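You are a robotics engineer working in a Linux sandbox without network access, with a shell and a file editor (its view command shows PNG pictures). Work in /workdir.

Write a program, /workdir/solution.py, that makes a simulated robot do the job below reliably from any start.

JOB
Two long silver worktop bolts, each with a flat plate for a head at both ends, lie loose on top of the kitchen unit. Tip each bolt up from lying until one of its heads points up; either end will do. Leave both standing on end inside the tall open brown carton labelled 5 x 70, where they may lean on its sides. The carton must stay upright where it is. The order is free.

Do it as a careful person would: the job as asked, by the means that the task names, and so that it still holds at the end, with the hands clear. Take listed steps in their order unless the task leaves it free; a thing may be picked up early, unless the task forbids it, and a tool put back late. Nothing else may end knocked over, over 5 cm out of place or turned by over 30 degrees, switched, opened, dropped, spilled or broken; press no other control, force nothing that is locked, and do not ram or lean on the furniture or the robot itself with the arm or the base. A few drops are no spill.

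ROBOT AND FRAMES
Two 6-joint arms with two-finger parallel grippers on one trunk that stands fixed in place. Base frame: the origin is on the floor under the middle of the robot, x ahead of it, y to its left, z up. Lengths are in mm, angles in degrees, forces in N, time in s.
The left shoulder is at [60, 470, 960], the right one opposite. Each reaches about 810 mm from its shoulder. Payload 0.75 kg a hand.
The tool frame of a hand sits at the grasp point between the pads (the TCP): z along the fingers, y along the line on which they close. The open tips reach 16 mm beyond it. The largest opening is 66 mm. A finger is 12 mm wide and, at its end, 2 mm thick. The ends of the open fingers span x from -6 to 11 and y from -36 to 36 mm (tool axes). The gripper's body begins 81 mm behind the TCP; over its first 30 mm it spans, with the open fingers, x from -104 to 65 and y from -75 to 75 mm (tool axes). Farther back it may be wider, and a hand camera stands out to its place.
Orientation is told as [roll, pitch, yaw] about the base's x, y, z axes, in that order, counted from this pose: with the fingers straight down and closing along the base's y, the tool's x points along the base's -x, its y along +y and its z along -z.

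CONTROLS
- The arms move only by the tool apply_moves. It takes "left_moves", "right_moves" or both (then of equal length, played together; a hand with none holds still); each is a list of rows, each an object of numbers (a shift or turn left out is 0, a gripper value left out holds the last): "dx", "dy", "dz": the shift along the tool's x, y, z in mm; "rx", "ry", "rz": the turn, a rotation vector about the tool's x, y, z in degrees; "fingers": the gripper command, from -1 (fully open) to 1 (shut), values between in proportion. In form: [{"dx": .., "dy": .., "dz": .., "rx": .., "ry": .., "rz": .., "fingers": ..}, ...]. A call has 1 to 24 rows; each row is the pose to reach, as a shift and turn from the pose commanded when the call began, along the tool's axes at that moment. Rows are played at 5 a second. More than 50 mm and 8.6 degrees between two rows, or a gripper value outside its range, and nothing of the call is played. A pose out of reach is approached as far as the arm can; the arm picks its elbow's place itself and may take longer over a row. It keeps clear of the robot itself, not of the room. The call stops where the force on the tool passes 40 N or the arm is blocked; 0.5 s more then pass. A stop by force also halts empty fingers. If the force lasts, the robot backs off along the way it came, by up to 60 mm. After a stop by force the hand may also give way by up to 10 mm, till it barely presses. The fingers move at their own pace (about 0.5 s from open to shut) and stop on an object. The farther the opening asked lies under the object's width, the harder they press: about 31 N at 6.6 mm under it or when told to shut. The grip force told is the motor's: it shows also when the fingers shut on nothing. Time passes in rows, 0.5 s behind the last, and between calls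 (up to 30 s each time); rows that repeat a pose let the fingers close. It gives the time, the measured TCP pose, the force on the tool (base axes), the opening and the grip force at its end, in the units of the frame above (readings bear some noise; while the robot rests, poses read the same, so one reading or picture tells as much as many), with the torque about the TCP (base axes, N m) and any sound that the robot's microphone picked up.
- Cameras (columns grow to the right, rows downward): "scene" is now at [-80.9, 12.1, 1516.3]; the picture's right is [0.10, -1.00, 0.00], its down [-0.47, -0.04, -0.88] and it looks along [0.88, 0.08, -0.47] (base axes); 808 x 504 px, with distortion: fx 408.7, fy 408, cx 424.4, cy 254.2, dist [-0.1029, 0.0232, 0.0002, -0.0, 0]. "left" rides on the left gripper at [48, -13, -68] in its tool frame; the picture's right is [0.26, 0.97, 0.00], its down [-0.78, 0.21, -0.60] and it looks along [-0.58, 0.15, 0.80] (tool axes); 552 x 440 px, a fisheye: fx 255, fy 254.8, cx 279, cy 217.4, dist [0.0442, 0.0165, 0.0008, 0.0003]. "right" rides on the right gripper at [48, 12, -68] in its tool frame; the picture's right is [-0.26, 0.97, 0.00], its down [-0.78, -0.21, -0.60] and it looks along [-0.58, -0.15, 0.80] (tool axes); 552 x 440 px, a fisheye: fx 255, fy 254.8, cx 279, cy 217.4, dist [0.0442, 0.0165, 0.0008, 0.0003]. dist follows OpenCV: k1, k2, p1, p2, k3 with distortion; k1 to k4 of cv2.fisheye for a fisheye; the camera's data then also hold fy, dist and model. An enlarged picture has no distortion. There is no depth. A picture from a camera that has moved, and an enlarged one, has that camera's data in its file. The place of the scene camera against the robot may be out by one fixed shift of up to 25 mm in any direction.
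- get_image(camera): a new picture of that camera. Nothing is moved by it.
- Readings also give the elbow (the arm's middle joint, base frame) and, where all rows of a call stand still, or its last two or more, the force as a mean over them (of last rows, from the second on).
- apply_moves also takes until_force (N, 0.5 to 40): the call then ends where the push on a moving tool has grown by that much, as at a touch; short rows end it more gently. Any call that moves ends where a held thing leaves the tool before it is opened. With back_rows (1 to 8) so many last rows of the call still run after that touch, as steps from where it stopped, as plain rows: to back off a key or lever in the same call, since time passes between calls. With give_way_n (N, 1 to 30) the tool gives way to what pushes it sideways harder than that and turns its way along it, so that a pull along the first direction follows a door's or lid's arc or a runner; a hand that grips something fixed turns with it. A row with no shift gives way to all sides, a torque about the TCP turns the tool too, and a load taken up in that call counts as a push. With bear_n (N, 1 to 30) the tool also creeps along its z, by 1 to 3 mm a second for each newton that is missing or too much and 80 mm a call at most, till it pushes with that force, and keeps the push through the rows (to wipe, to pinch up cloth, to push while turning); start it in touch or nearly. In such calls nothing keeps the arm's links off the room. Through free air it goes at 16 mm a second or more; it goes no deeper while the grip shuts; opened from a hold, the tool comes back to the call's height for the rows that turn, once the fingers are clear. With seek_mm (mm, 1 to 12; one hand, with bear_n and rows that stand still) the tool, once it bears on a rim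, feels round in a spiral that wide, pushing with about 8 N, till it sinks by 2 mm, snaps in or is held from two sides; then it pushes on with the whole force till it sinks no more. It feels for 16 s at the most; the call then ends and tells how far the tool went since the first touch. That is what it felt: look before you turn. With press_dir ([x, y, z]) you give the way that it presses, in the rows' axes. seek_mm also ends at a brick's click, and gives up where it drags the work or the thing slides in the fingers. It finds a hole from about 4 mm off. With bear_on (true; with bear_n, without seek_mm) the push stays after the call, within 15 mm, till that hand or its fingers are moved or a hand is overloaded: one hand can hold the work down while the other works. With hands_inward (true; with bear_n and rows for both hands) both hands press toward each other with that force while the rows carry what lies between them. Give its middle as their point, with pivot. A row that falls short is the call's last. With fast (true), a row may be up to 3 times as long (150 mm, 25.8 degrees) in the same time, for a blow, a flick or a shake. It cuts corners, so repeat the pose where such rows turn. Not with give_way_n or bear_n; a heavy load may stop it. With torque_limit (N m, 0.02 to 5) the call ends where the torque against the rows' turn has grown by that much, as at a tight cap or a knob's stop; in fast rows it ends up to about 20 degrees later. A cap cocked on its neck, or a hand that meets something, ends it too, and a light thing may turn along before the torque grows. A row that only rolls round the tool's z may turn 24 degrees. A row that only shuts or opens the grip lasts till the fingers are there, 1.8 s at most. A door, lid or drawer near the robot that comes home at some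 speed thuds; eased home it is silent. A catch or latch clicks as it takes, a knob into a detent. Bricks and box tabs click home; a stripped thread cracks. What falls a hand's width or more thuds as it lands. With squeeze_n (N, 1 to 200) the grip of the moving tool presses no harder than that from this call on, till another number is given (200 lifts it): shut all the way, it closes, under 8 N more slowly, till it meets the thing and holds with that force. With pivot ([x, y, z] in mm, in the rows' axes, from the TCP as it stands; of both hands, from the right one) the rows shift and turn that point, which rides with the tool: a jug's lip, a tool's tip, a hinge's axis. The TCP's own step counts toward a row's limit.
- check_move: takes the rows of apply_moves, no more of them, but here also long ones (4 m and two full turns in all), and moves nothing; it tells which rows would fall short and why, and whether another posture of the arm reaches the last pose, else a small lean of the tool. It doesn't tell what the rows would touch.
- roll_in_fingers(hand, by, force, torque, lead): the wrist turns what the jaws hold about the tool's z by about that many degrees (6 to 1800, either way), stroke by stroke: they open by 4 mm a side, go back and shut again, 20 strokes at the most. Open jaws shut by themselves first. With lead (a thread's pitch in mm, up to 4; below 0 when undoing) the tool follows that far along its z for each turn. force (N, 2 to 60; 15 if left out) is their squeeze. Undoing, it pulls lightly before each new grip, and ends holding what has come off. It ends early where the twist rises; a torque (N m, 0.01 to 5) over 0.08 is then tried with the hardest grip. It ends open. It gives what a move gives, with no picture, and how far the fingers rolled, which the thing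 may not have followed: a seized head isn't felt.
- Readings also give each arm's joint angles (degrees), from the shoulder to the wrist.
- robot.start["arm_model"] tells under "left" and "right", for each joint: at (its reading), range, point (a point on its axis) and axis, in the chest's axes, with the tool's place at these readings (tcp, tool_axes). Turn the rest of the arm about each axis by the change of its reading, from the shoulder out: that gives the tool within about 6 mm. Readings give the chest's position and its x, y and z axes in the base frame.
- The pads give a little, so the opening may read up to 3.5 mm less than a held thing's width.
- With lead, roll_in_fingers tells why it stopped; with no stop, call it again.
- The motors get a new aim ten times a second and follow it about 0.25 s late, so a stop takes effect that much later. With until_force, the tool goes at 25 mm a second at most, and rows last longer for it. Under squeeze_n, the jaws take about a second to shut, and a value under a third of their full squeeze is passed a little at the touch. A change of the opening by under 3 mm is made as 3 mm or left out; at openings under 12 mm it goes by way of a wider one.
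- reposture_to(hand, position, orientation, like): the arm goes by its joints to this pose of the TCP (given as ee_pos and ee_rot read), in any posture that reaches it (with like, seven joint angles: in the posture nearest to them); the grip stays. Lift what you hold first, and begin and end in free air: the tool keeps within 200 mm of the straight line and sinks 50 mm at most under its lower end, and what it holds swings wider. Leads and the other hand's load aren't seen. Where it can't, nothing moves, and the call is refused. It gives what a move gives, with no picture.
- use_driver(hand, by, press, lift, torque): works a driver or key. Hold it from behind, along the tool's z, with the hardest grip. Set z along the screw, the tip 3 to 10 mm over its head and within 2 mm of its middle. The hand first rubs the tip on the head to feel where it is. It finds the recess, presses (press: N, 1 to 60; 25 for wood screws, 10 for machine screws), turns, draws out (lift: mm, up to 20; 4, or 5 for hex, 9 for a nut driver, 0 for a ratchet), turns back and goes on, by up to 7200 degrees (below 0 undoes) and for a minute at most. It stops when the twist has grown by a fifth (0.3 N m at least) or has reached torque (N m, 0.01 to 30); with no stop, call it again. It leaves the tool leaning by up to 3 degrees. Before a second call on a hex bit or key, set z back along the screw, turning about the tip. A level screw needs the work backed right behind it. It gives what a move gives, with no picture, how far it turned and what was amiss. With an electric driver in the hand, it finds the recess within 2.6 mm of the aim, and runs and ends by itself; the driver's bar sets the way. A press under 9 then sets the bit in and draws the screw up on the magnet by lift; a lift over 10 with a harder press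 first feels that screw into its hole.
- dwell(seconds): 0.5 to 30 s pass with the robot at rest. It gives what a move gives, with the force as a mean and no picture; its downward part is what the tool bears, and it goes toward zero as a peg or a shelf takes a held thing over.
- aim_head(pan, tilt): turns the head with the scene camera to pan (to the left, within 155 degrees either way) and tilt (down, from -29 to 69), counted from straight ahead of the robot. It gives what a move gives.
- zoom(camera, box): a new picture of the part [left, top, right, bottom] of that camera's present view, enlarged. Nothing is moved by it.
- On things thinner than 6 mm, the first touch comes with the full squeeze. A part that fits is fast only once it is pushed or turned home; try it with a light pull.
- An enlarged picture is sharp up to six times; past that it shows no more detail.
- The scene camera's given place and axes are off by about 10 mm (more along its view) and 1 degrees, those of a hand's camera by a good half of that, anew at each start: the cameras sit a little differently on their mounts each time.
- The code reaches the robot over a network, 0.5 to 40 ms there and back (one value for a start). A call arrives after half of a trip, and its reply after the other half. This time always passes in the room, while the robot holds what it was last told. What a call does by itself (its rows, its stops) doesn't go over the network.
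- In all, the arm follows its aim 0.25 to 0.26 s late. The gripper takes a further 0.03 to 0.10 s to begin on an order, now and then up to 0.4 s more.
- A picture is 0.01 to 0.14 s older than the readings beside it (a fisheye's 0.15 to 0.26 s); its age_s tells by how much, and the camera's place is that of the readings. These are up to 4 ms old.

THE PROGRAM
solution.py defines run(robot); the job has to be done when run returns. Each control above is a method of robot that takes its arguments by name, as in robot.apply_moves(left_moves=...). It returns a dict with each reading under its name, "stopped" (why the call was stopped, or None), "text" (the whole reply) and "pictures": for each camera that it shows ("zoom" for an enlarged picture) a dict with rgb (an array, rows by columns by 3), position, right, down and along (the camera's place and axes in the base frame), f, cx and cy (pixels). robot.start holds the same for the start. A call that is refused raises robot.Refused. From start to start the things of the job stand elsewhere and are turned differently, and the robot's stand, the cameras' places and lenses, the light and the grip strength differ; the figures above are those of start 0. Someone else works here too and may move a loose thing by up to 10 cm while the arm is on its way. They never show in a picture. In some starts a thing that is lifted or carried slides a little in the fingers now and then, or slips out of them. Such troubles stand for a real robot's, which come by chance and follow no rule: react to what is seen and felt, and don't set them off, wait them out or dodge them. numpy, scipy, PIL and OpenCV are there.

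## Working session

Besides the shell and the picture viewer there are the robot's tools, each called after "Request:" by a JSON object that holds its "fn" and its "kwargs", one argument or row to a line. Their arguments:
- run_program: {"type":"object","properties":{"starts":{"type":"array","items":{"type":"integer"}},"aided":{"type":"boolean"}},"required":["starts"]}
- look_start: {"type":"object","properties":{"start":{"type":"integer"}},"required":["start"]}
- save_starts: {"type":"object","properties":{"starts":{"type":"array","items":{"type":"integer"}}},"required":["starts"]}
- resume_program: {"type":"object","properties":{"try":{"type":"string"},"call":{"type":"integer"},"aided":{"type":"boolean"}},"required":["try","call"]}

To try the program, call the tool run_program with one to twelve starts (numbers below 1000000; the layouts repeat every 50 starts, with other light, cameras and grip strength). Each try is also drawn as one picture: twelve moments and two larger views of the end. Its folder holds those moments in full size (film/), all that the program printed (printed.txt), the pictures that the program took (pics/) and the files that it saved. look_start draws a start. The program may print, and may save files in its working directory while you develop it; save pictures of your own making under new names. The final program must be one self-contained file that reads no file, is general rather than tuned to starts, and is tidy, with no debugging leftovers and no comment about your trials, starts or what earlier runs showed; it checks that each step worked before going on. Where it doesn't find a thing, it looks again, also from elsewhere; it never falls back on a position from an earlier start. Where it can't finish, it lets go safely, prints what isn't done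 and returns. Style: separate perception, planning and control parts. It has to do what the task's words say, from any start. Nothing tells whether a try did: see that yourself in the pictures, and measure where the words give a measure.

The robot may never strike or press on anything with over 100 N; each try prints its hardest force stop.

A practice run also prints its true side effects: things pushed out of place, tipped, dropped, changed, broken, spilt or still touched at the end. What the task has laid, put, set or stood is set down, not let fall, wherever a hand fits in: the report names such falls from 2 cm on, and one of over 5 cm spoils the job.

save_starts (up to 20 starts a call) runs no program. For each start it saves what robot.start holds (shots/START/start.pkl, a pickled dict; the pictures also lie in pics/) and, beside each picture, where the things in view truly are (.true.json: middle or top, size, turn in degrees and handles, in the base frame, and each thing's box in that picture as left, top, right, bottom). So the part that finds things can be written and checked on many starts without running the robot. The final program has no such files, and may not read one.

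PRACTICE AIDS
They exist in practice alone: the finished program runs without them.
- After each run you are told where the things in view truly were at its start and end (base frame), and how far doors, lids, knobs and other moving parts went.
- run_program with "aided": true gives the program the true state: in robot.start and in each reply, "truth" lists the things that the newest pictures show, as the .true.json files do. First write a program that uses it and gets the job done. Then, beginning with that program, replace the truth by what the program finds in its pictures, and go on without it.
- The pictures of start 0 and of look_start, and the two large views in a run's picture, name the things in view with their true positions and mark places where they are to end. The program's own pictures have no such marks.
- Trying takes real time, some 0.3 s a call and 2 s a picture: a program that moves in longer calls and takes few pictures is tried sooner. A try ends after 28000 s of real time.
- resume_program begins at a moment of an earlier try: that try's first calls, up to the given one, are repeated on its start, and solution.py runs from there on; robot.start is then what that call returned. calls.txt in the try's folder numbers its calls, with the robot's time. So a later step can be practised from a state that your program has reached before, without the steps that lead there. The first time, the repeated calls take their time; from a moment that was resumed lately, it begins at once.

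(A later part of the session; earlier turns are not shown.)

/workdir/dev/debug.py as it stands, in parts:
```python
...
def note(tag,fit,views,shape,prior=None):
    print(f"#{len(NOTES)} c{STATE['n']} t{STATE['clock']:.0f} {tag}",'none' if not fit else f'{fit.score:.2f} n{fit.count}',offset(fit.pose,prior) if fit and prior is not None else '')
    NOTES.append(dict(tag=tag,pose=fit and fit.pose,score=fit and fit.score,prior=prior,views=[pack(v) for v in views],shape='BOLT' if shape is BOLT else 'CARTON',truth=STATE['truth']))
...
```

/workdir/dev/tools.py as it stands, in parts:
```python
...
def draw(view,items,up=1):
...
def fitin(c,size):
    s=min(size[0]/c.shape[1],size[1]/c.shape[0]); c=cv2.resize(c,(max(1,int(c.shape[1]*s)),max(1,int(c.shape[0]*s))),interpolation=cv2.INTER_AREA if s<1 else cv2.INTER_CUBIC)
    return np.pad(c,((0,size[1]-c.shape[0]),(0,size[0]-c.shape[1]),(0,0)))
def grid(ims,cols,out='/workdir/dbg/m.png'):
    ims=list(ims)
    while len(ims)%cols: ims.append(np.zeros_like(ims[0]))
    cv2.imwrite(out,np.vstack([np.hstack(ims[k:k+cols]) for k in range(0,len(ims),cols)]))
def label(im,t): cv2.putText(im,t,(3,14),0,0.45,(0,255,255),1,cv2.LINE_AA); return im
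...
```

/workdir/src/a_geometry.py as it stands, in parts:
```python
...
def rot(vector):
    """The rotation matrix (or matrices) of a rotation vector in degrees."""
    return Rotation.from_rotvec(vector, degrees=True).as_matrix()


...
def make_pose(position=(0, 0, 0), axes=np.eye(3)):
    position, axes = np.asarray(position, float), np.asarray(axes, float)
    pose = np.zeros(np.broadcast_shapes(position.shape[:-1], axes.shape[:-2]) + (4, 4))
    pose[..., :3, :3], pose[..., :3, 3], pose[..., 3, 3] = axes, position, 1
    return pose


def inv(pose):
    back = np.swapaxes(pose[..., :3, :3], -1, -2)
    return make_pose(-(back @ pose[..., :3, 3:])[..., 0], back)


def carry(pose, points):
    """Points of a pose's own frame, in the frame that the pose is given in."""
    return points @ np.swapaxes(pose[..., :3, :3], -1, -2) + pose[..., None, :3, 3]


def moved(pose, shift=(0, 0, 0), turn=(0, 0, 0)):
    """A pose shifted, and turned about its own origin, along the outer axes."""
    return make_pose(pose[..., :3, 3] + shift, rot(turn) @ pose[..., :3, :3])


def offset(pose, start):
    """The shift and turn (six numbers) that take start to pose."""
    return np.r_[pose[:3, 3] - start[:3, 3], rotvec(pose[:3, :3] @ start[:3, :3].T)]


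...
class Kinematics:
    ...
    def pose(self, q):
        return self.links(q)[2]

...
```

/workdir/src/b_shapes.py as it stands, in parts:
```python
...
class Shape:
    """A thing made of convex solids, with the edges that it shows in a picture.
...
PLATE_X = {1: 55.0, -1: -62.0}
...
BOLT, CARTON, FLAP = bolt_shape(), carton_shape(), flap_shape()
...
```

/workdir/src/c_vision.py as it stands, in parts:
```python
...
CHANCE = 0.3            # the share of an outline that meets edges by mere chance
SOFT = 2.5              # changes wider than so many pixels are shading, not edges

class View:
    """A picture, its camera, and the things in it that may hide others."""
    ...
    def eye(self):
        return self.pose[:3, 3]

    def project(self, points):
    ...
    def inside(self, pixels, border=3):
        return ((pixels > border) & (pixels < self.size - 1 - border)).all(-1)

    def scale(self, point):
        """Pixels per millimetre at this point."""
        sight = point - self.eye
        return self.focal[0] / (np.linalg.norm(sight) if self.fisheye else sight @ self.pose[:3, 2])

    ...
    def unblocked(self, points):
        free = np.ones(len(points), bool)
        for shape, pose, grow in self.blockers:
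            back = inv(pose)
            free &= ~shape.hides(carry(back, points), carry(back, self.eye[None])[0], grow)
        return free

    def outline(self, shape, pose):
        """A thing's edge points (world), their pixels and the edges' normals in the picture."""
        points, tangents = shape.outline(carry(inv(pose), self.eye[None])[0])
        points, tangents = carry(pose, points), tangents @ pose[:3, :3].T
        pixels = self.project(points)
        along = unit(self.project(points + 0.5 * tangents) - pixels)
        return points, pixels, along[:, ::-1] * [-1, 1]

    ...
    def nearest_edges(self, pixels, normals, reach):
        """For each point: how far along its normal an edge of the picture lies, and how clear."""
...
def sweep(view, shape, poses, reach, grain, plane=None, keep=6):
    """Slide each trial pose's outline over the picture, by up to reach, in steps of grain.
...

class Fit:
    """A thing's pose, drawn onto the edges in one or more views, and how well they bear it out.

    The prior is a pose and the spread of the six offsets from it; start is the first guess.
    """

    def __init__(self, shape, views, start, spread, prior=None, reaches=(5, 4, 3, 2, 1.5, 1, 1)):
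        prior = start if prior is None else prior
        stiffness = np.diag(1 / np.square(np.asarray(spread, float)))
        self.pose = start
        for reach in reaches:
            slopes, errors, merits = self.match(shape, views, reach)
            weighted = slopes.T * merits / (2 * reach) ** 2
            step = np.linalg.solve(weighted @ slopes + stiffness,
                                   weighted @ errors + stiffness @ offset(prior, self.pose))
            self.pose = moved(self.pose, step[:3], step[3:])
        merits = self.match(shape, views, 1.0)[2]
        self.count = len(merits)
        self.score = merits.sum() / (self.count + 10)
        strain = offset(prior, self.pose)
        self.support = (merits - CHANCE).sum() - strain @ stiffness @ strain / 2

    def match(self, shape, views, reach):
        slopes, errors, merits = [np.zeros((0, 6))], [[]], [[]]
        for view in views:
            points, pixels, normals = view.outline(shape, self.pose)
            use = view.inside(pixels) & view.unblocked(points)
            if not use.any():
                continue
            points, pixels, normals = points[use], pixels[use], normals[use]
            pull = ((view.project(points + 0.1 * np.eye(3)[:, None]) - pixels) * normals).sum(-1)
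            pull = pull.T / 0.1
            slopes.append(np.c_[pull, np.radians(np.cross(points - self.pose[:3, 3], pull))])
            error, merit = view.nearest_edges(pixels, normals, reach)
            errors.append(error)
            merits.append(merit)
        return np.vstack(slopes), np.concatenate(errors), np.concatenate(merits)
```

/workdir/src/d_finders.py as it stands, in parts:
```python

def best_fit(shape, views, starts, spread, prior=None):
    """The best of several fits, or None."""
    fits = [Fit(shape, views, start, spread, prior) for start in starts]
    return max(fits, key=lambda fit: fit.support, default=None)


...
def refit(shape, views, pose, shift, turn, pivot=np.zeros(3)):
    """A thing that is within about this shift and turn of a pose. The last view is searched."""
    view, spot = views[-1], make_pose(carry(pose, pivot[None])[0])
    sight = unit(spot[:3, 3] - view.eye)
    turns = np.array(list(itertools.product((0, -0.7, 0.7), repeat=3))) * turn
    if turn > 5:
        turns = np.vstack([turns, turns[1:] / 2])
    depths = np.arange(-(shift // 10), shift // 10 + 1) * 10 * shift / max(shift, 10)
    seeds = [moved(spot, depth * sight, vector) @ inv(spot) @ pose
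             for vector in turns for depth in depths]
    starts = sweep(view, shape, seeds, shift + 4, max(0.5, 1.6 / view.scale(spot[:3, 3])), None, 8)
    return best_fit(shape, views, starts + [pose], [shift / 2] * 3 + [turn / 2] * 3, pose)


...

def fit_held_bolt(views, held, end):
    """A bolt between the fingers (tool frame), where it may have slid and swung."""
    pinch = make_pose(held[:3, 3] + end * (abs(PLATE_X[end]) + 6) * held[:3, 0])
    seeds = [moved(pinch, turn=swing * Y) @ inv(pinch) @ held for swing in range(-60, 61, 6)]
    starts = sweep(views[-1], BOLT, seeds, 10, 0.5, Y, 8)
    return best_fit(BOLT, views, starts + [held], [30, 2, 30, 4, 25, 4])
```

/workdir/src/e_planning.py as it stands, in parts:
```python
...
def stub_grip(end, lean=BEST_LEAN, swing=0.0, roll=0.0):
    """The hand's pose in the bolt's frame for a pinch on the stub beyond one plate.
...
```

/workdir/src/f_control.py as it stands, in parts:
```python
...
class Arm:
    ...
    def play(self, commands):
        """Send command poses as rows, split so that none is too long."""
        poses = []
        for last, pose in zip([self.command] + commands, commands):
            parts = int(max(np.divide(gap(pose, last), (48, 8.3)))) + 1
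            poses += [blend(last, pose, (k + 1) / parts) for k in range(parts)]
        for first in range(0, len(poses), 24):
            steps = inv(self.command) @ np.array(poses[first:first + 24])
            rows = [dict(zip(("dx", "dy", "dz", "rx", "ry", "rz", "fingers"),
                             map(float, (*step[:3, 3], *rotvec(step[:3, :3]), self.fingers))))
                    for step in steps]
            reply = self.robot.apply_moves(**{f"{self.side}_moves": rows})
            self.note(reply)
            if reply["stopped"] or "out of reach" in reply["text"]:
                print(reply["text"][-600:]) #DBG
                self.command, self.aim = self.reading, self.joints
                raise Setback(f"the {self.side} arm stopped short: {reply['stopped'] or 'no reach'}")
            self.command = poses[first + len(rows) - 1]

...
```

```bash
cd /workdir; sed -i 's/print(reply\["text"\]\[-600:\]) #DBG/print("   t", reply["clock"], self.reading[:3, 3], reply["text"].splitlines()[-1] if reply["stopped"] else reply["text"][-600:]) #DBG/' src/f_control.py; head -48 runs/010_start4/printed.txt | cut -c1-150; echo ======; grep -vE "^(left|right|chest|head)[_ ]|register|^[0-9. ,\]-]*$" runs/010_start2/printed.txt | head -75 | cut -c1-150
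```

```text
#0 c5 t4 carton 0.88 n232 
#1 c7 t6 carton 0.88 n232 
#2 c11 t12 lying 0.73 n175 
#3 c15 t15 lying 0.68 n180 
pick right -1 -0.21
#4 c18 t21 before hand 0.63 n330 [ -9.9 -22.7   8.    2.    0.4  -2.9]
#5 c20 t23 lying 0.67 n180 
#6 c23 t26 before hand 0.57 n168 [ 0.9 -2.1 -0.4 -0.8 -0.7 -0.5]
#7 c29 t32 before hand 0.50 n162 [ 0.7 -0.7 -0.4 -0.7  0.4 -0.4]
#8 c33 t36 before hand 0.65 n138 [-1.   0.2  0.7  0.1  0.  -0. ]
pinch miss: out, up, aside [-1.5 -0.5 -1.6]
opening 5.1
9, 470.0, 1262.9]
right_ee_pos: [427.4, -283.1, 1032.8]
right_ee_rot: [1.2, 25.2, -72.4]
right_ft_force: [-0.5, 0.4, 0.2]
right_wrist_torque: [0.02, -0.07, -0.07]
right_grip_width: 0.0
right_grip_force: 21.8
right_joint angles: [15.1, 8.9, 0.0, 87.6, 25.4, 84.1, 84.9]
right_elbow: [160.9, -443.0, 1246.9]
right joints allow a turn about the tool's z of: [90.0, -260.0]
chest position: [0.1, 0.0, 960.0]
chest axes: [[1.0, 0.0, 0.0], [0.0, 1.0, 0.0], [0.0, 0.0, 1.0]]
head pan, tilt: [-2.0, 36.0]
stopped in row 9 (right hand): the held thing left the tool; the commanded pose is now the measured one
Setback: the right arm stopped short: stopped in row 9 (right hand): the held thing left the tool; the commanded pose is now the measured one.
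The bolt has slipped out of the fingers.
#9 c38 t45 carton again 0.88 n232 
#10 c42 t49 lying 0.73 n175 
#11 c46 t52 lying 0.71 n179 
pick right -1 -0.12
#12 c49 t59 before hand 0.66 n298 [ 0.3  1.9  0.5 -0.5  0.4 -4. ]
#13 c51 t61 lying 0.68 n179 
#14 c54 t63 before hand 0.67 n169 [ 0.6  0.4  1.2  0.  -0.4  0.1]
#15 c60 t70 before hand 0.73 n158 [ 1.4  0.1 -2.1 -0.   1.8 -0. ]
#16 c64 t73 before hand 0.50 n146 [ 1.9  0.1  1.3 -0.1  0.5  0.2]
pinch miss: out, up, aside [-0.5  0.1  0.2]
opening 5.1
#17 c68 t78 in hand 0.70 n140 [ 0.2  0.8 -1.3 -0.4 -0.1 -0.6]
held [-1.2  0.  -1.3 -0.2 -0.3  0.1]
deliver right -0.06 -1.45
#18 c72 t85 in hand 0.79 n143 [ 0.5 -0.  -0.9  0.5  1.5  0.2]
#19 c75 t88 register 0.87 n212 
#20 c78 t90 register 0.82 n232 
#21 c80 t92 register 0.84 n232 
#22 c80 t92 stereo 0.77 n318 [ 0.9  8.1  2.2  4.  -0.4 -2.3]
   vs truth: centre [ 0.9 -0.5  0.6] tilt 86.5 93
======
#0 c5 t4 carton 0.84 n232 
#1 c7 t7 carton 0.86 n232 
#2 c11 t12 lying 0.72 n180 
#3 c15 t15 lying 0.74 n180 
pick right -1 -0.12
#4 c18 t21 before hand 0.63 n292 [-6.1  4.3 -2.3  0.4  1.  -0.6]
#5 c20 t23 lying 0.72 n180 
#6 c23 t26 before hand 0.61 n170 [ 2.   1.4  2.1  0.2 -0.2  0.1]
#7 c27 t30 before hand 0.59 n161 [ 0.4  0.1 -0.8  0.  -0.3  0.1]
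#8 c31 t33 before hand 0.66 n148 [ 2.4 -0.1  0.8 -0.3 -0.2  0.4]
pinch miss: out, up, aside [ 0.8 -1.3 -0.2]
opening 5.0
#9 c35 t38 in hand 0.49 n158 [-5.9  1.1 19.3 -0.5 -1.2  0.1]
held [-5.2 -1.8 17.1  0.4 -1.7  0.4]
deliver right -0.0 -1.66
#10 c39 t46 in hand 0.67 n145 [-2.6  0.  -3.   1.2 -0.1  0.2]
Setback: the bolt has slid in the fingers.
deliver right -0.0 -1.66
#11 c41 t46 in hand 0.69 n150 [0.2 0.1 0.  1.7 1.3 1.1]
#15 c49 t54 stereo 0.75 n413 [-27.1  -1.9   1.6   1.5  -0.9  -6.1]
   vs truth: centre [-2.1  0.3 -1.4] tilt 88.6 91
#16 c54 t61 in hand 0.73 n152 [0.2 0.3 0.2 0.8 1.3 0.7]
#20 c60 t68 stereo 0.73 n433 [ 4.2 -7.6  2.  -0.3 -0.5 -0.8]
   vs truth: centre [-2.  -0.6 -0.1] tilt 89.1 90
above miss [ 5.7 -7.4  2.9]
#21 c64 t71 in hand 0.69 n159 [-1.  -0.1  4.9  0.1  1.6  0.2]
Setback: the bolt has slid in the fingers.
deliver right -0.0 -1.66
#22 c68 t76 in hand 0.69 n155 [ 1.9  0.1 -3.6 -0.4  2.  -0.3]
#26 c74 t82 stereo 0.67 n469 [ 0.8 -7.  -0.2  2.2 -2.1 -6.6]
   vs truth: centre [-3.6  0.6 -0.2] tilt 86.1 93
#27 c79 t89 in hand 0.74 n157 [ 0.4  0.3 -2.9  0.2 -0.5  0.2]
#31 c85 t96 stereo 0.68 n489 [-0.4  0.7  1.9 -0.  -0.3 -1.2]
   vs truth: centre [-2.5 -0.4  0.4] tilt 89.6 89
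above miss [0.5 2.4 2.4]
#32 c88 t100 in hand 0.72 n159 [-0.9  0.  -0.2  1.  -0.6  0.5]
#36 c94 t106 stereo 0.62 n442 [ 1.8 -0.8 -0.6 -0.1  0.1 -1.3]
   vs truth: centre [-1.  -0.1  0.4] tilt 89.9 89
inside miss [ 2.7 -1.5  1.4]
#37 c97 t112 in hand 0.57 n64 [ 0.1 -0.1 -0.2 -0.1  0.2  0.1]
#41 c103 t118 stereo 0.47 n205 [ 2.9 -2.1  1.5 -0.5  0.2 -0.1]
   vs truth: centre [0.1 0.4 0.2] tilt 84.9 85
down miss [ 4.3 -4.4  2. ]
lookout right -0.62
#42 c110 t130 peek 0.23 n165 [-12.5   8.1 -37.3   3.    1.   -0. ]
#43 c114 t139 carton again 0.86 n232 
#44 c118 t143 lying 0.73 n180 
pick left 1 -0.55
#45 c121 t149 before hand 0.66 n250 [ 5.1 -3.2 -7.4 -1.1  0.6  0.8]
#46 c123 t151 lying 0.71 n180 
#47 c126 t153 before hand 0.71 n225 [-0.1 -0.2  1.2  0.  -0.4 -0.1]
#48 c131 t158 before hand 0.68 n213 [-0.7  0.3  0.4 -0.  -0.3 -0. ]
#49 c135 t161 before hand 0.66 n201 [ 2.1  0.1  1.2 -0.2 -0.2  0. ]
pinch miss: out, up, aside [ 0.8 -2.1  0.7]
opening 5.0
66.1, 370.0, 1228.7]
stopped in row 6 (left hand): the held thing left the tool; the commanded pose is now the measured one
Setback: the left arm stopped short: stopped in row 6 (left hand): the held thing left the tool; the commanded pose is now the measured one.
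The bolt has slipped out of the fingers.
#50 c140 t171 carton again 0.85 n232 
#51 c144 t174 lying 0.73 n179 
pick left 1 -0.89
#52 c147 t180 before hand 0.68 n252 [-2.1  0.5 -0.8 -1.3  0.4  0.6]
#53 c149 t181 lying 0.70 n180 
#54 c152 t184 before hand 0.67 n223 [ 1.   1.6 -0.4  0.5  0.2  0.2]
#55 c158 t190 before hand 0.70 n213 [ 0.4  0.8  0.2  0.1  0.4 -0.1]
#56 c162 t193 before hand 0.68 n208 [ 3.   0.1  2.3 -0.1 -0.6  0. ]
pinch miss: out, up, aside [0.9 0.  1.4]
opening 5.0
9, 371.0, 1231.0]
stopped in row 11 (left hand): the held thing left the tool; the commanded pose is now the measured one
Setback: the left arm stopped short: stopped in row 11 (left hand): the held thing left the tool; the commanded pose is now the measured one.
The bolt has slipped out of the fingers.
#57 c167 t204 carton again 0.86 n232 
#58 c171 t207 lying 0.72 n171 
```

View /workdir/runs/010_start2/film.png

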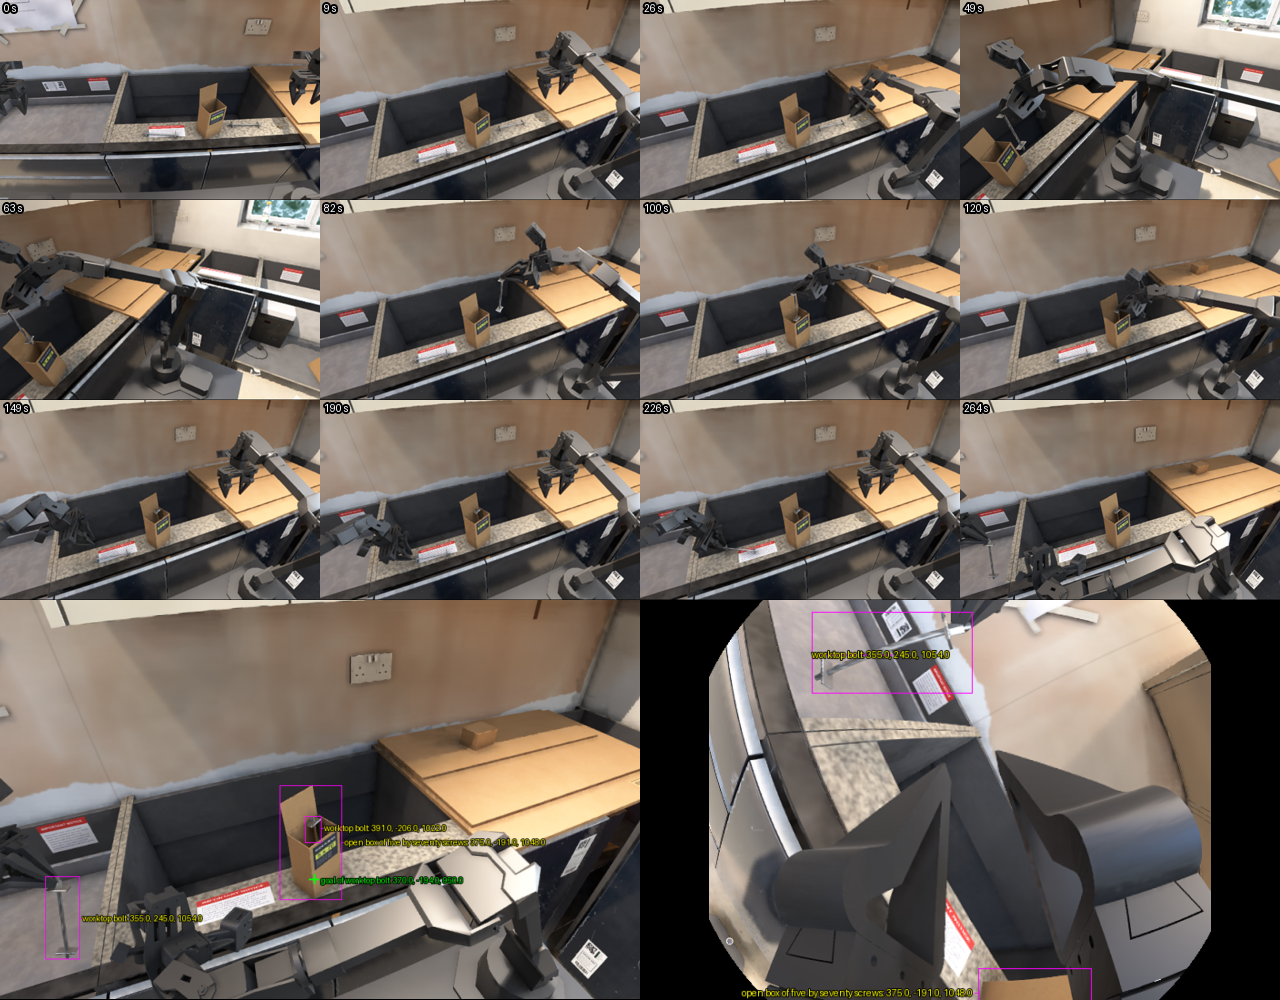

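```bash
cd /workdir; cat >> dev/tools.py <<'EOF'
def unpack(p):
    v=View(dict(rgb=cv2.imdecode(p['jpg'],1),position=p['pose'][:3,3],right=p['pose'][:3,0],down=p['pose'][:3,1],along=p['pose'][:3,2],f=p['focal'][0],fy=p['focal'][1],cx=p['centre'][0],cy=p['centre'][1],dist=p['lens'],model='fisheye' if p['fisheye'] else ''))
    v.blockers=[(Shape(s),P,g) for s,P,g in p['blockers']]; return v
def notes(run): return pickle.load(open(f'/workdir/runs/{run}/data.pkl','rb'))['notes']
EOF
cat > dev/show.py <<'EOF'
"""show.py cols size run:note[:view] ...   (view -1 default; suffix r = raw)"""
from tools import *
cols,size=int(sys.argv[1]),int(sys.argv[2]); ims=[]; cache={}
for a in sys.argv[3:]:
    raw=a.endswith('r'); f=a.rstrip('r').split(':'); 
    if f[0]: run=f[0].replace('_','_start')
    n=cache.setdefault(run,None) or notes(run); cache[run]=n; x=n[int(f[1])]; v=unpack(x['views'][int(f[2]) if len(f)>2 else -1])
    g=np.log(0.45)/np.log(np.clip(np.percentile(v.rgb,70),20,115)/255); v.rgb=(255*(v.rgb/255.)**g).astype(np.uint8)
    ims.append(label(fitin(draw(v,[] if raw or x['pose'] is None else [(globals()[x['shape']],x['pose'])],1),(size,size if v.size[0]<600 else size)),f"{run} #{f[1]} {x['tag']} {x['score'] or 0:.2f}"))
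grid(ims,cols)
EOF
cd dev; python show.py 4 420 010_2:8 :9 :10 :49 :56 :65 :66 :67 010_4:8 :16 :17 010_2:42; cat ../runs/010_start2/calls.txt | sed -n '130,142p' | cut -c1-170
```

```text
130 157.8 s get_image
131 157.8 s zoom
132 160.1 s apply_moves
133 161.4 s apply_moves
134 161.4 s get_image
135 161.4 s zoom
136 163.2 s apply_moves
137 165.3 s apply_moves
138 169.7 s apply_moves
139 170.7 s dwell
140 170.7 s zoom
141 172.2 s dwell
142 172.2 s zoom
```

View /workdir/dbg/m.png

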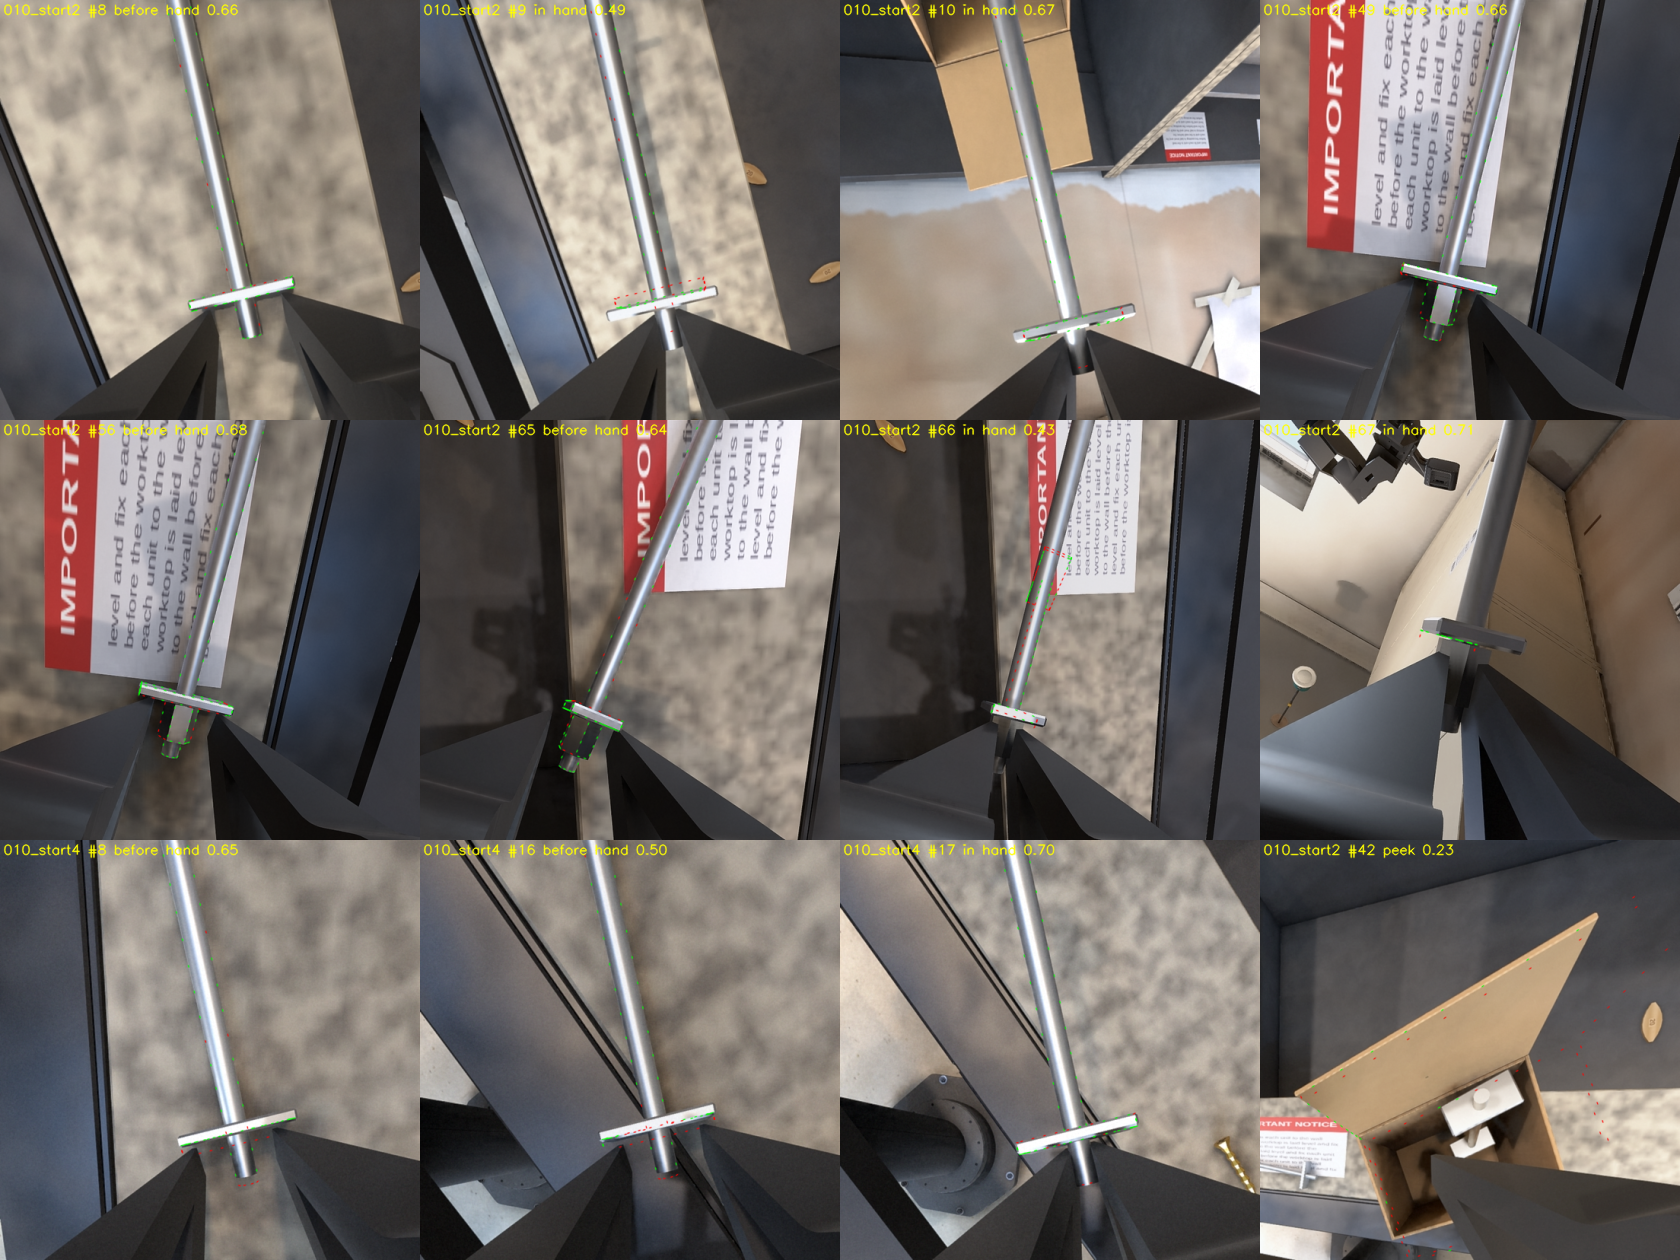

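```bash
cd /workdir
python - <<'EOF'
p='src/c_vision.py'; s=open(p).read()
a=s.index("class Fit:")
s=s[:a]+'''class Fit:
    """A thing's pose, drawn onto the edges in one or more views, and how well they bear it out.

    Start is the first guess. The prior is the expected pose; spread tells how far the pivot (a
    point of the thing) may have shifted from there along each axis, and the thing turned.
    """

    def __init__(self, shape, views, start, spread, prior=None, pivot=(0, 0, 0),
                 reaches=(5, 4, 3, 2, 1.5, 1, 1)):
        self.shape, self.views, self.pose = shape, views, start
        pivot = make_pose(pivot)
        prior = (start if prior is None else prior) @ pivot
        stiffness = np.diag(1 / np.square(np.asarray(spread, float)))
        for reach in reaches:
            here = self.pose @ pivot
            slopes, errors, merits = self.match(here[:3, 3], reach)
            weighted = slopes.T * merits / (2 * reach) ** 2
            step = np.linalg.solve(weighted @ slopes + stiffness,
                                   weighted @ errors + stiffness @ offset(prior, here))
            self.pose = moved(here, step[:3], step[3:]) @ inv(pivot)
        merits = self.match(prior[:3, 3], 1.0)[2]
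        strain = offset(prior, self.pose @ pivot)
        self.count = len(merits)
        self.score = merits.sum() / (self.count + 10)
        self.support = (merits - CHANCE).sum() - strain @ stiffness @ strain / 2

    def match(self, centre, reach):
        """For each edge point: how it moves with the pose, how far off its edge is, and how clear."""
        slopes, errors, merits = [np.zeros((0, 6))], [[]], [[]]
        for view in self.views:
            points, pixels, normals = view.outline(self.shape, self.pose)
            use = view.inside(pixels) & view.unblocked(points)
            if not use.any():
                continue
            points, pixels, normals = points[use], pixels[use], normals[use]
            coarse = np.clip(MODEL_ERROR * view.scale(centre), 1, 2.5)
            pull = ((view.project(points + 0.1 * np.eye(3)[:, None]) - pixels) * normals).sum(-1)
            pull = pull.T / 0.1 / coarse
            slopes.append(np.c_[pull, np.radians(np.cross(points - centre, pull))])
            error, merit = view.nearest_edges(pixels, normals, reach * coarse)
            errors.append(error / coarse)
            merits.append(merit)
        return np.vstack(slopes), np.concatenate(errors), np.concatenate(merits)
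'''
s=s.replace("SOFT = 2.5 ","MODEL_ERROR = 0.3       # mm by which a rounded edge may miss the model's\nSOFT = 2.5 ")
open(p,'w').write(s)
p='src/d_finders.py'; s=open(p).read()
s=s.replace("def best_fit(shape, views, starts, spread, prior=None):","def best_fit(shape, views, starts, spread, prior=None, pivot=(0, 0, 0)):").replace("Fit(shape, views, start, spread, prior) for","Fit(shape, views, start, spread, prior, pivot) for")
s=s.replace("[turn / 2] * 3, pose)","[turn / 2] * 3, pose, pivot)")
a=s.index("def fit_held_bolt")
s=s[:a]+'''def fit_held_bolt(views, held, end):
    """A bolt between the fingers (tool frame), where it may have slid and swung."""
    stub = end * (abs(PLATE_X[end]) + 6) * X
    pinch = make_pose(carry(held, stub[None])[0])
    seeds = [moved(pinch, turn=swing * Y) @ inv(pinch) @ held for swing in range(-42, 43, 6)]
    starts = sweep(views[-1], BOLT, seeds, 8, 0.5, Y, 8)
    starts += [moved(held, shift) for shift in (0 * X, 3 * X, -3 * X, 3 * Z, -3 * Z)]
    return best_fit(BOLT, views, starts, [2.5, 1, 2.5, 3, 6, 3], held, stub)
'''
open(p,'w').write(s)
EOF
cat > dev/t12.py <<'EOF'
from tools import *
import tools
for me in (0.1,0.3,0.45):
  tools.MODEL_ERROR=me; print('ME',me)
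  for run in sys.argv[1:]:
    for i,x in enumerate(notes(run)):
        if x['tag']!='in hand': continue
        vs=[unpack(v) for v in x['views']]; end=1 if x['prior'][0,0]<0 else -1
        if run.endswith('t2'): end=-1 if i<44 else 1
        G=stub_grip(end); pr=inv(G)
        if run.endswith('t2') and i>60: pr=pr@make_pose(axes=rot(90*X))
        f=fit_held_bolt(vs,pr,end); pl=make_pose(PLATE_X[end]*X)
        print(' ',run,i,end,round(f.score,2),f.count,offset(f.pose@pl,pr@pl).round(1))
EOF
cd dev; python t12.py 010_start2 010_start4
```

```text
ME 0.1
  010_start2 9 -1 0.75 146 [ 1.2  0.1 -0.4  0.4 -0.2  0.5]
  010_start2 10 -1 0.74 141 [ 1.2  0.1 -0.3  1.6 -0.8  0.8]
  010_start2 11 -1 0.72 141 [ 1.2  0.  -0.3  1.3 -0.6  0.8]
  010_start2 16 -1 0.74 141 [ 1.2  0.1 -0.1  1.9 -0.6  1.2]
  010_start2 21 -1 0.76 141 [ 1.3  0.1 -0.1  2.  -0.6  1.2]
  010_start2 22 -1 0.75 147 [ 1.1  0.   0.3  1.  -0.4  0.7]
  010_start2 27 -1 0.75 147 [ 1.3  0.1 -0.3  1.7 -0.4  1.2]
  010_start2 32 -1 0.74 143 [ 1.3  0.  -0.1  0.6 -0.6  0.7]
  010_start2 37 -1 0.72 56 [ 1.3  0.7 -0.3  0.3 -0.4  0.8]
  010_start2 66 1 0.73 157 [1.5 0.3 1.7 2.  1.6 1.3]
  010_start2 67 1 0.71 151 [2.2 0.2 1.1 1.5 0.4 0.8]
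  010_start2 68 1 0.73 135 [ 2.1 -0.   1.1  0.9  0.3  0.5]
  010_start4 17 -1 0.7 144 [ 1.5  0.  -0.5 -0.1 -0.1  0.1]
  010_start4 18 -1 0.8 143 [ 1.4  0.  -0.1  0.4  1.3  0.3]
  010_start4 23 -1 0.76 143 [ 1.3  0.  -0.1  0.6  1.   0.5]
  010_start4 28 -1 0.71 139 [2.  0.  0.5 0.6 0.2 0.5]
  010_start4 33 -1 0.26 4 [ 0.7 -0.   0.5  0.  -0.1 -0. ]
  010_start4 34 -1 0.75 139 [2.1 0.1 0.4 0.4 0.3 0.3]
  010_start4 39 -1 0.76 143 [ 1.4  0.  -0.   2.7  1.6  1.4]
  010_start4 44 -1 0.74 143 [ 1.2 -0.   0.5  2.2  1.4  1.3]
  010_start4 49 -1 0.26 4 [ 0.8 -0.   0.5  0.  -0.2 -0. ]
  010_start4 50 -1 0.75 141 [ 1.3  0.   0.4  2.3 -0.4  1.2]
  010_start4 55 -1 0.71 145 [ 0.6 -0.1  2.   1.2  0.1  0.8]
  010_start4 60 -1 0.7 145 [ 0.4 -0.1  2.6  1.1 -0.   0.8]
  010_start4 65 -1 0.25 4 [ 0.8 -0.   0.6  0.  -0.2 -0. ]
  010_start4 66 -1 0.74 147 [ 2.7 -0.2  3.   0.8  1.5  0.7]
  010_start4 71 -1 0.64 142 [2.8 0.  2.4 1.2 1.5 1. ]
  010_start4 72 -1 0.7 147 [ 2.7 -0.1  2.9  0.8  1.4  0.7]
  010_start4 77 -1 0.68 146 [ 2.9 -0.1  2.3  1.2  1.4  0.9]
  010_start4 82 -1 0.65 143 [ 2.7 -0.1  2.9  0.2  1.2  0.5]
  010_start4 87 -1 0.67 60 [ 1.7  0.2  1.2 -0.8  0.2  1.8]
ME 0.3
  010_start2 9 -1 0.79 142 [ 1.1  0.1 -0.4  0.4 -0.8  0.4]
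  010_start2 10 -1 0.77 141 [ 1.2  0.1 -0.3  1.4 -0.8  0.7]
  010_start2 11 -1 0.74 145 [ 1.1  0.1 -0.1  1.  -0.5  0.6]
  010_start2 16 -1 0.76 141 [ 1.2  0.1  0.   1.5 -0.6  1. ]
  010_start2 21 -1 0.77 141 [ 1.2  0.1 -0.   1.4 -0.6  0.9]
  010_start2 22 -1 0.76 147 [ 1.   0.   0.3  0.3 -0.4  0.4]
  010_start2 27 -1 0.77 147 [ 1.   0.1  0.3  1.6 -0.2  1.2]
  010_start2 32 -1 0.75 148 [ 0.4 -0.1  1.6  1.1 -0.2  0.8]
  010_start2 37 -1 0.74 56 [ 1.3  0.7 -0.2  0.4 -0.3  0.8]
  010_start2 66 1 0.75 158 [1.5 0.3 1.7 1.9 1.6 1.3]
  010_start2 67 1 0.73 152 [2.5 0.  0.6 0.6 0.6 0.3]
  010_start2 68 1 0.77 131 [2.2 0.1 1.1 1.5 0.4 0.7]
  010_start4 17 -1 0.74 144 [ 1.5  0.  -0.5 -0.1 -0.   0.1]
  010_start4 18 -1 0.78 143 [2.  0.  0.6 0.2 0.6 0.2]
  010_start4 23 -1 0.76 143 [2.  0.  0.4 0.3 0.5 0.3]
  010_start4 28 -1 0.73 143 [ 1.8 -0.   0.7  0.4  0.4  0.4]
  010_start4 33 -1 0.26 4 [ 0.7 -0.   0.5  0.  -0.1 -0. ]
  010_start4 34 -1 0.78 144 [ 1.2 -0.   0.2  0.5  0.3  0.4]
  010_start4 39 -1 0.74 144 [ 1.5  0.1  0.   1.9 -0.1  0.9]
  010_start4 44 -1 0.75 144 [1.3 0.1 0.4 1.9 0.  1. ]
  010_start4 49 -1 0.26 4 [ 0.8 -0.   0.5  0.  -0.2 -0. ]
  010_start4 50 -1 0.76 141 [ 1.3  0.1  0.3  1.9 -0.2  0.9]
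  010_start4 55 -1 0.74 145 [ 0.6 -0.1  2.1  1.2  0.1  0.8]
  010_start4 60 -1 0.72 145 [ 0.4 -0.1  2.4  1.2 -0.1  0.8]
  010_start4 65 -1 0.26 4 [ 0.9 -0.   0.6  0.  -0.2 -0. ]
  010_start4 66 -1 0.77 147 [ 2.8 -0.2  2.9  0.8  1.4  0.7]
  010_start4 71 -1 0.67 144 [ 2.8 -0.   2.4  1.   1.5  0.9]
  010_start4 72 -1 0.74 147 [ 2.8 -0.2  2.9  0.7  1.4  0.7]
  010_start4 77 -1 0.72 146 [ 2.9 -0.1  2.4  0.9  1.4  0.8]
  010_start4 82 -1 0.69 143 [ 2.7 -0.2  2.8  0.3  1.   0.5]
  010_start4 87 -1 0.69 60 [ 1.8  0.2  1.1 -0.8  0.2  1.7]
ME 0.45
  010_start2 9 -1 0.8 142 [ 1.   0.  -0.2  0.3 -0.8  0.3]
  010_start2 10 -1 0.79 145 [ 1.2  0.1 -0.2  0.9 -0.5  0.5]
  010_start2 11 -1 0.78 145 [ 1.3  0.1 -0.5  1.4 -0.5  0.7]
  010_start2 16 -1 0.77 145 [0.8 0.  0.6 0.9 0.  0.7]
  010_start2 21 -1 0.79 147 [0.8 0.  0.6 0.9 0.1 0.7]
  010_start2 22 -1 0.8 149 [ 1.   0.   0.5  0.5 -0.4  0.5]
  010_start2 27 -1 0.8 147 [ 1.1  0.1  0.2  1.3 -0.1  1. ]
  010_start2 32 -1 0.79 149 [ 0.8  0.1  0.9  1.4 -0.5  0.9]
  010_start2 37 -1 0.77 56 [ 1.3  0.7 -0.1  0.4 -0.3  0.8]
  010_start2 66 1 0.8 158 [1.6 0.2 1.5 1.7 1.6 1.2]
  010_start2 67 1 0.77 152 [2.5 0.  0.5 0.6 0.7 0.3]
  010_start2 68 1 0.79 131 [2.2 0.1 1.1 1.5 0.3 0.7]
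  010_start4 17 -1 0.81 143 [ 1.5 -0.  -0.5 -0.1  1.3  0.2]
  010_start4 18 -1 0.82 143 [1.9 0.  0.7 0.1 0.7 0.1]
  010_start4 23 -1 0.81 144 [ 1.4 -0.   0.   0.5 -0.1  0.4]
  010_start4 28 -1 0.78 143 [ 1.7 -0.   0.9  0.3  0.7  0.3]
  010_start4 33 -1 0.27 4 [ 0.7 -0.   0.5  0.  -0.1 -0. ]
  010_start4 34 -1 0.81 143 [1.9 0.  0.6 0.1 0.7 0.1]
  010_start4 39 -1 0.78 144 [1.4 0.1 0.1 1.3 0.1 0.6]
  010_start4 44 -1 0.8 144 [ 1.3  0.1  0.4  1.6 -0.   0.8]
  010_start4 49 -1 0.27 4 [ 0.8 -0.   0.5  0.  -0.2 -0. ]
  010_start4 50 -1 0.82 145 [ 1.2  0.1  0.3  1.5 -0.1  0.7]
  010_start4 55 -1 0.78 145 [ 0.9 -0.   1.5  1.3  0.   0.8]
  010_start4 60 -1 0.76 141 [ 0.7 -0.   1.7  1.5 -0.3  0.8]
  010_start4 65 -1 0.27 4 [ 0.9 -0.   0.6  0.  -0.2 -0. ]
  010_start4 66 -1 0.8 146 [ 2.9 -0.1  2.6  0.6  1.4  0.6]
  010_start4 71 -1 0.72 144 [3.  0.  1.9 1.3 1.6 1. ]
  010_start4 72 -1 0.78 146 [ 2.9 -0.1  2.4  0.7  1.4  0.6]
  010_start4 77 -1 0.76 144 [ 3.  -0.1  2.2  0.7  1.3  0.7]
  010_start4 82 -1 0.73 143 [ 2.9 -0.1  2.5  0.4  1.2  0.5]
  010_start4 87 -1 0.71 60 [ 1.8  0.2  1.1 -0.8  0.2  1.7]
```

```bash
cd /workdir; ls; cat build.sh; wc -l src/*.py dev/*.py
```

```text
build.sh
dbg
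dev
pics
runs
shots
solution.py
src
start0
#!/bin/sh
# debug build (default) or final build
cd /workdir
if [ "$1" = final ]; then cat src/*.py | grep -v '#DBG$' > solution.py; else cat src/*.py dev/debug.py > solution.py; fi
python -m py_compile solution.py && rm -rf __pycache__
   142 src/a_geometry.py
   152 src/b_shapes.py
   212 src/c_vision.py
    74 src/d_finders.py
   174 src/d_sight.py
   282 src/e_planning.py
   112 src/f_control.py
   240 src/h_job.py
    44 dev/base0.py
    26 dev/debug.py
    20 dev/exp1.py
    12 dev/exp2.py
    39 dev/exp3.py
    47 dev/exp4.py
    25 dev/exp4run.py
    18 dev/exp5run.py
    74 dev/exp6run.py
    19 dev/kin0.py
    63 dev/lib0.py
     9 dev/mont.py
    10 dev/show.py
    12 dev/t1.py
    38 dev/t10.py
     6 dev/t11.py
    13 dev/t12.py
    31 dev/t2.py
    34 dev/t3.py
    22 dev/t4.py
    33 dev/t5.py
    23 dev/t6.py
    26 dev/t6b.py
    29 dev/t7.py
    14 dev/t8.py
    17 dev/t9.py
    15 dev/t9b.py
    10 dev/t9c.py
    40 dev/tools.py
  2157 total
```

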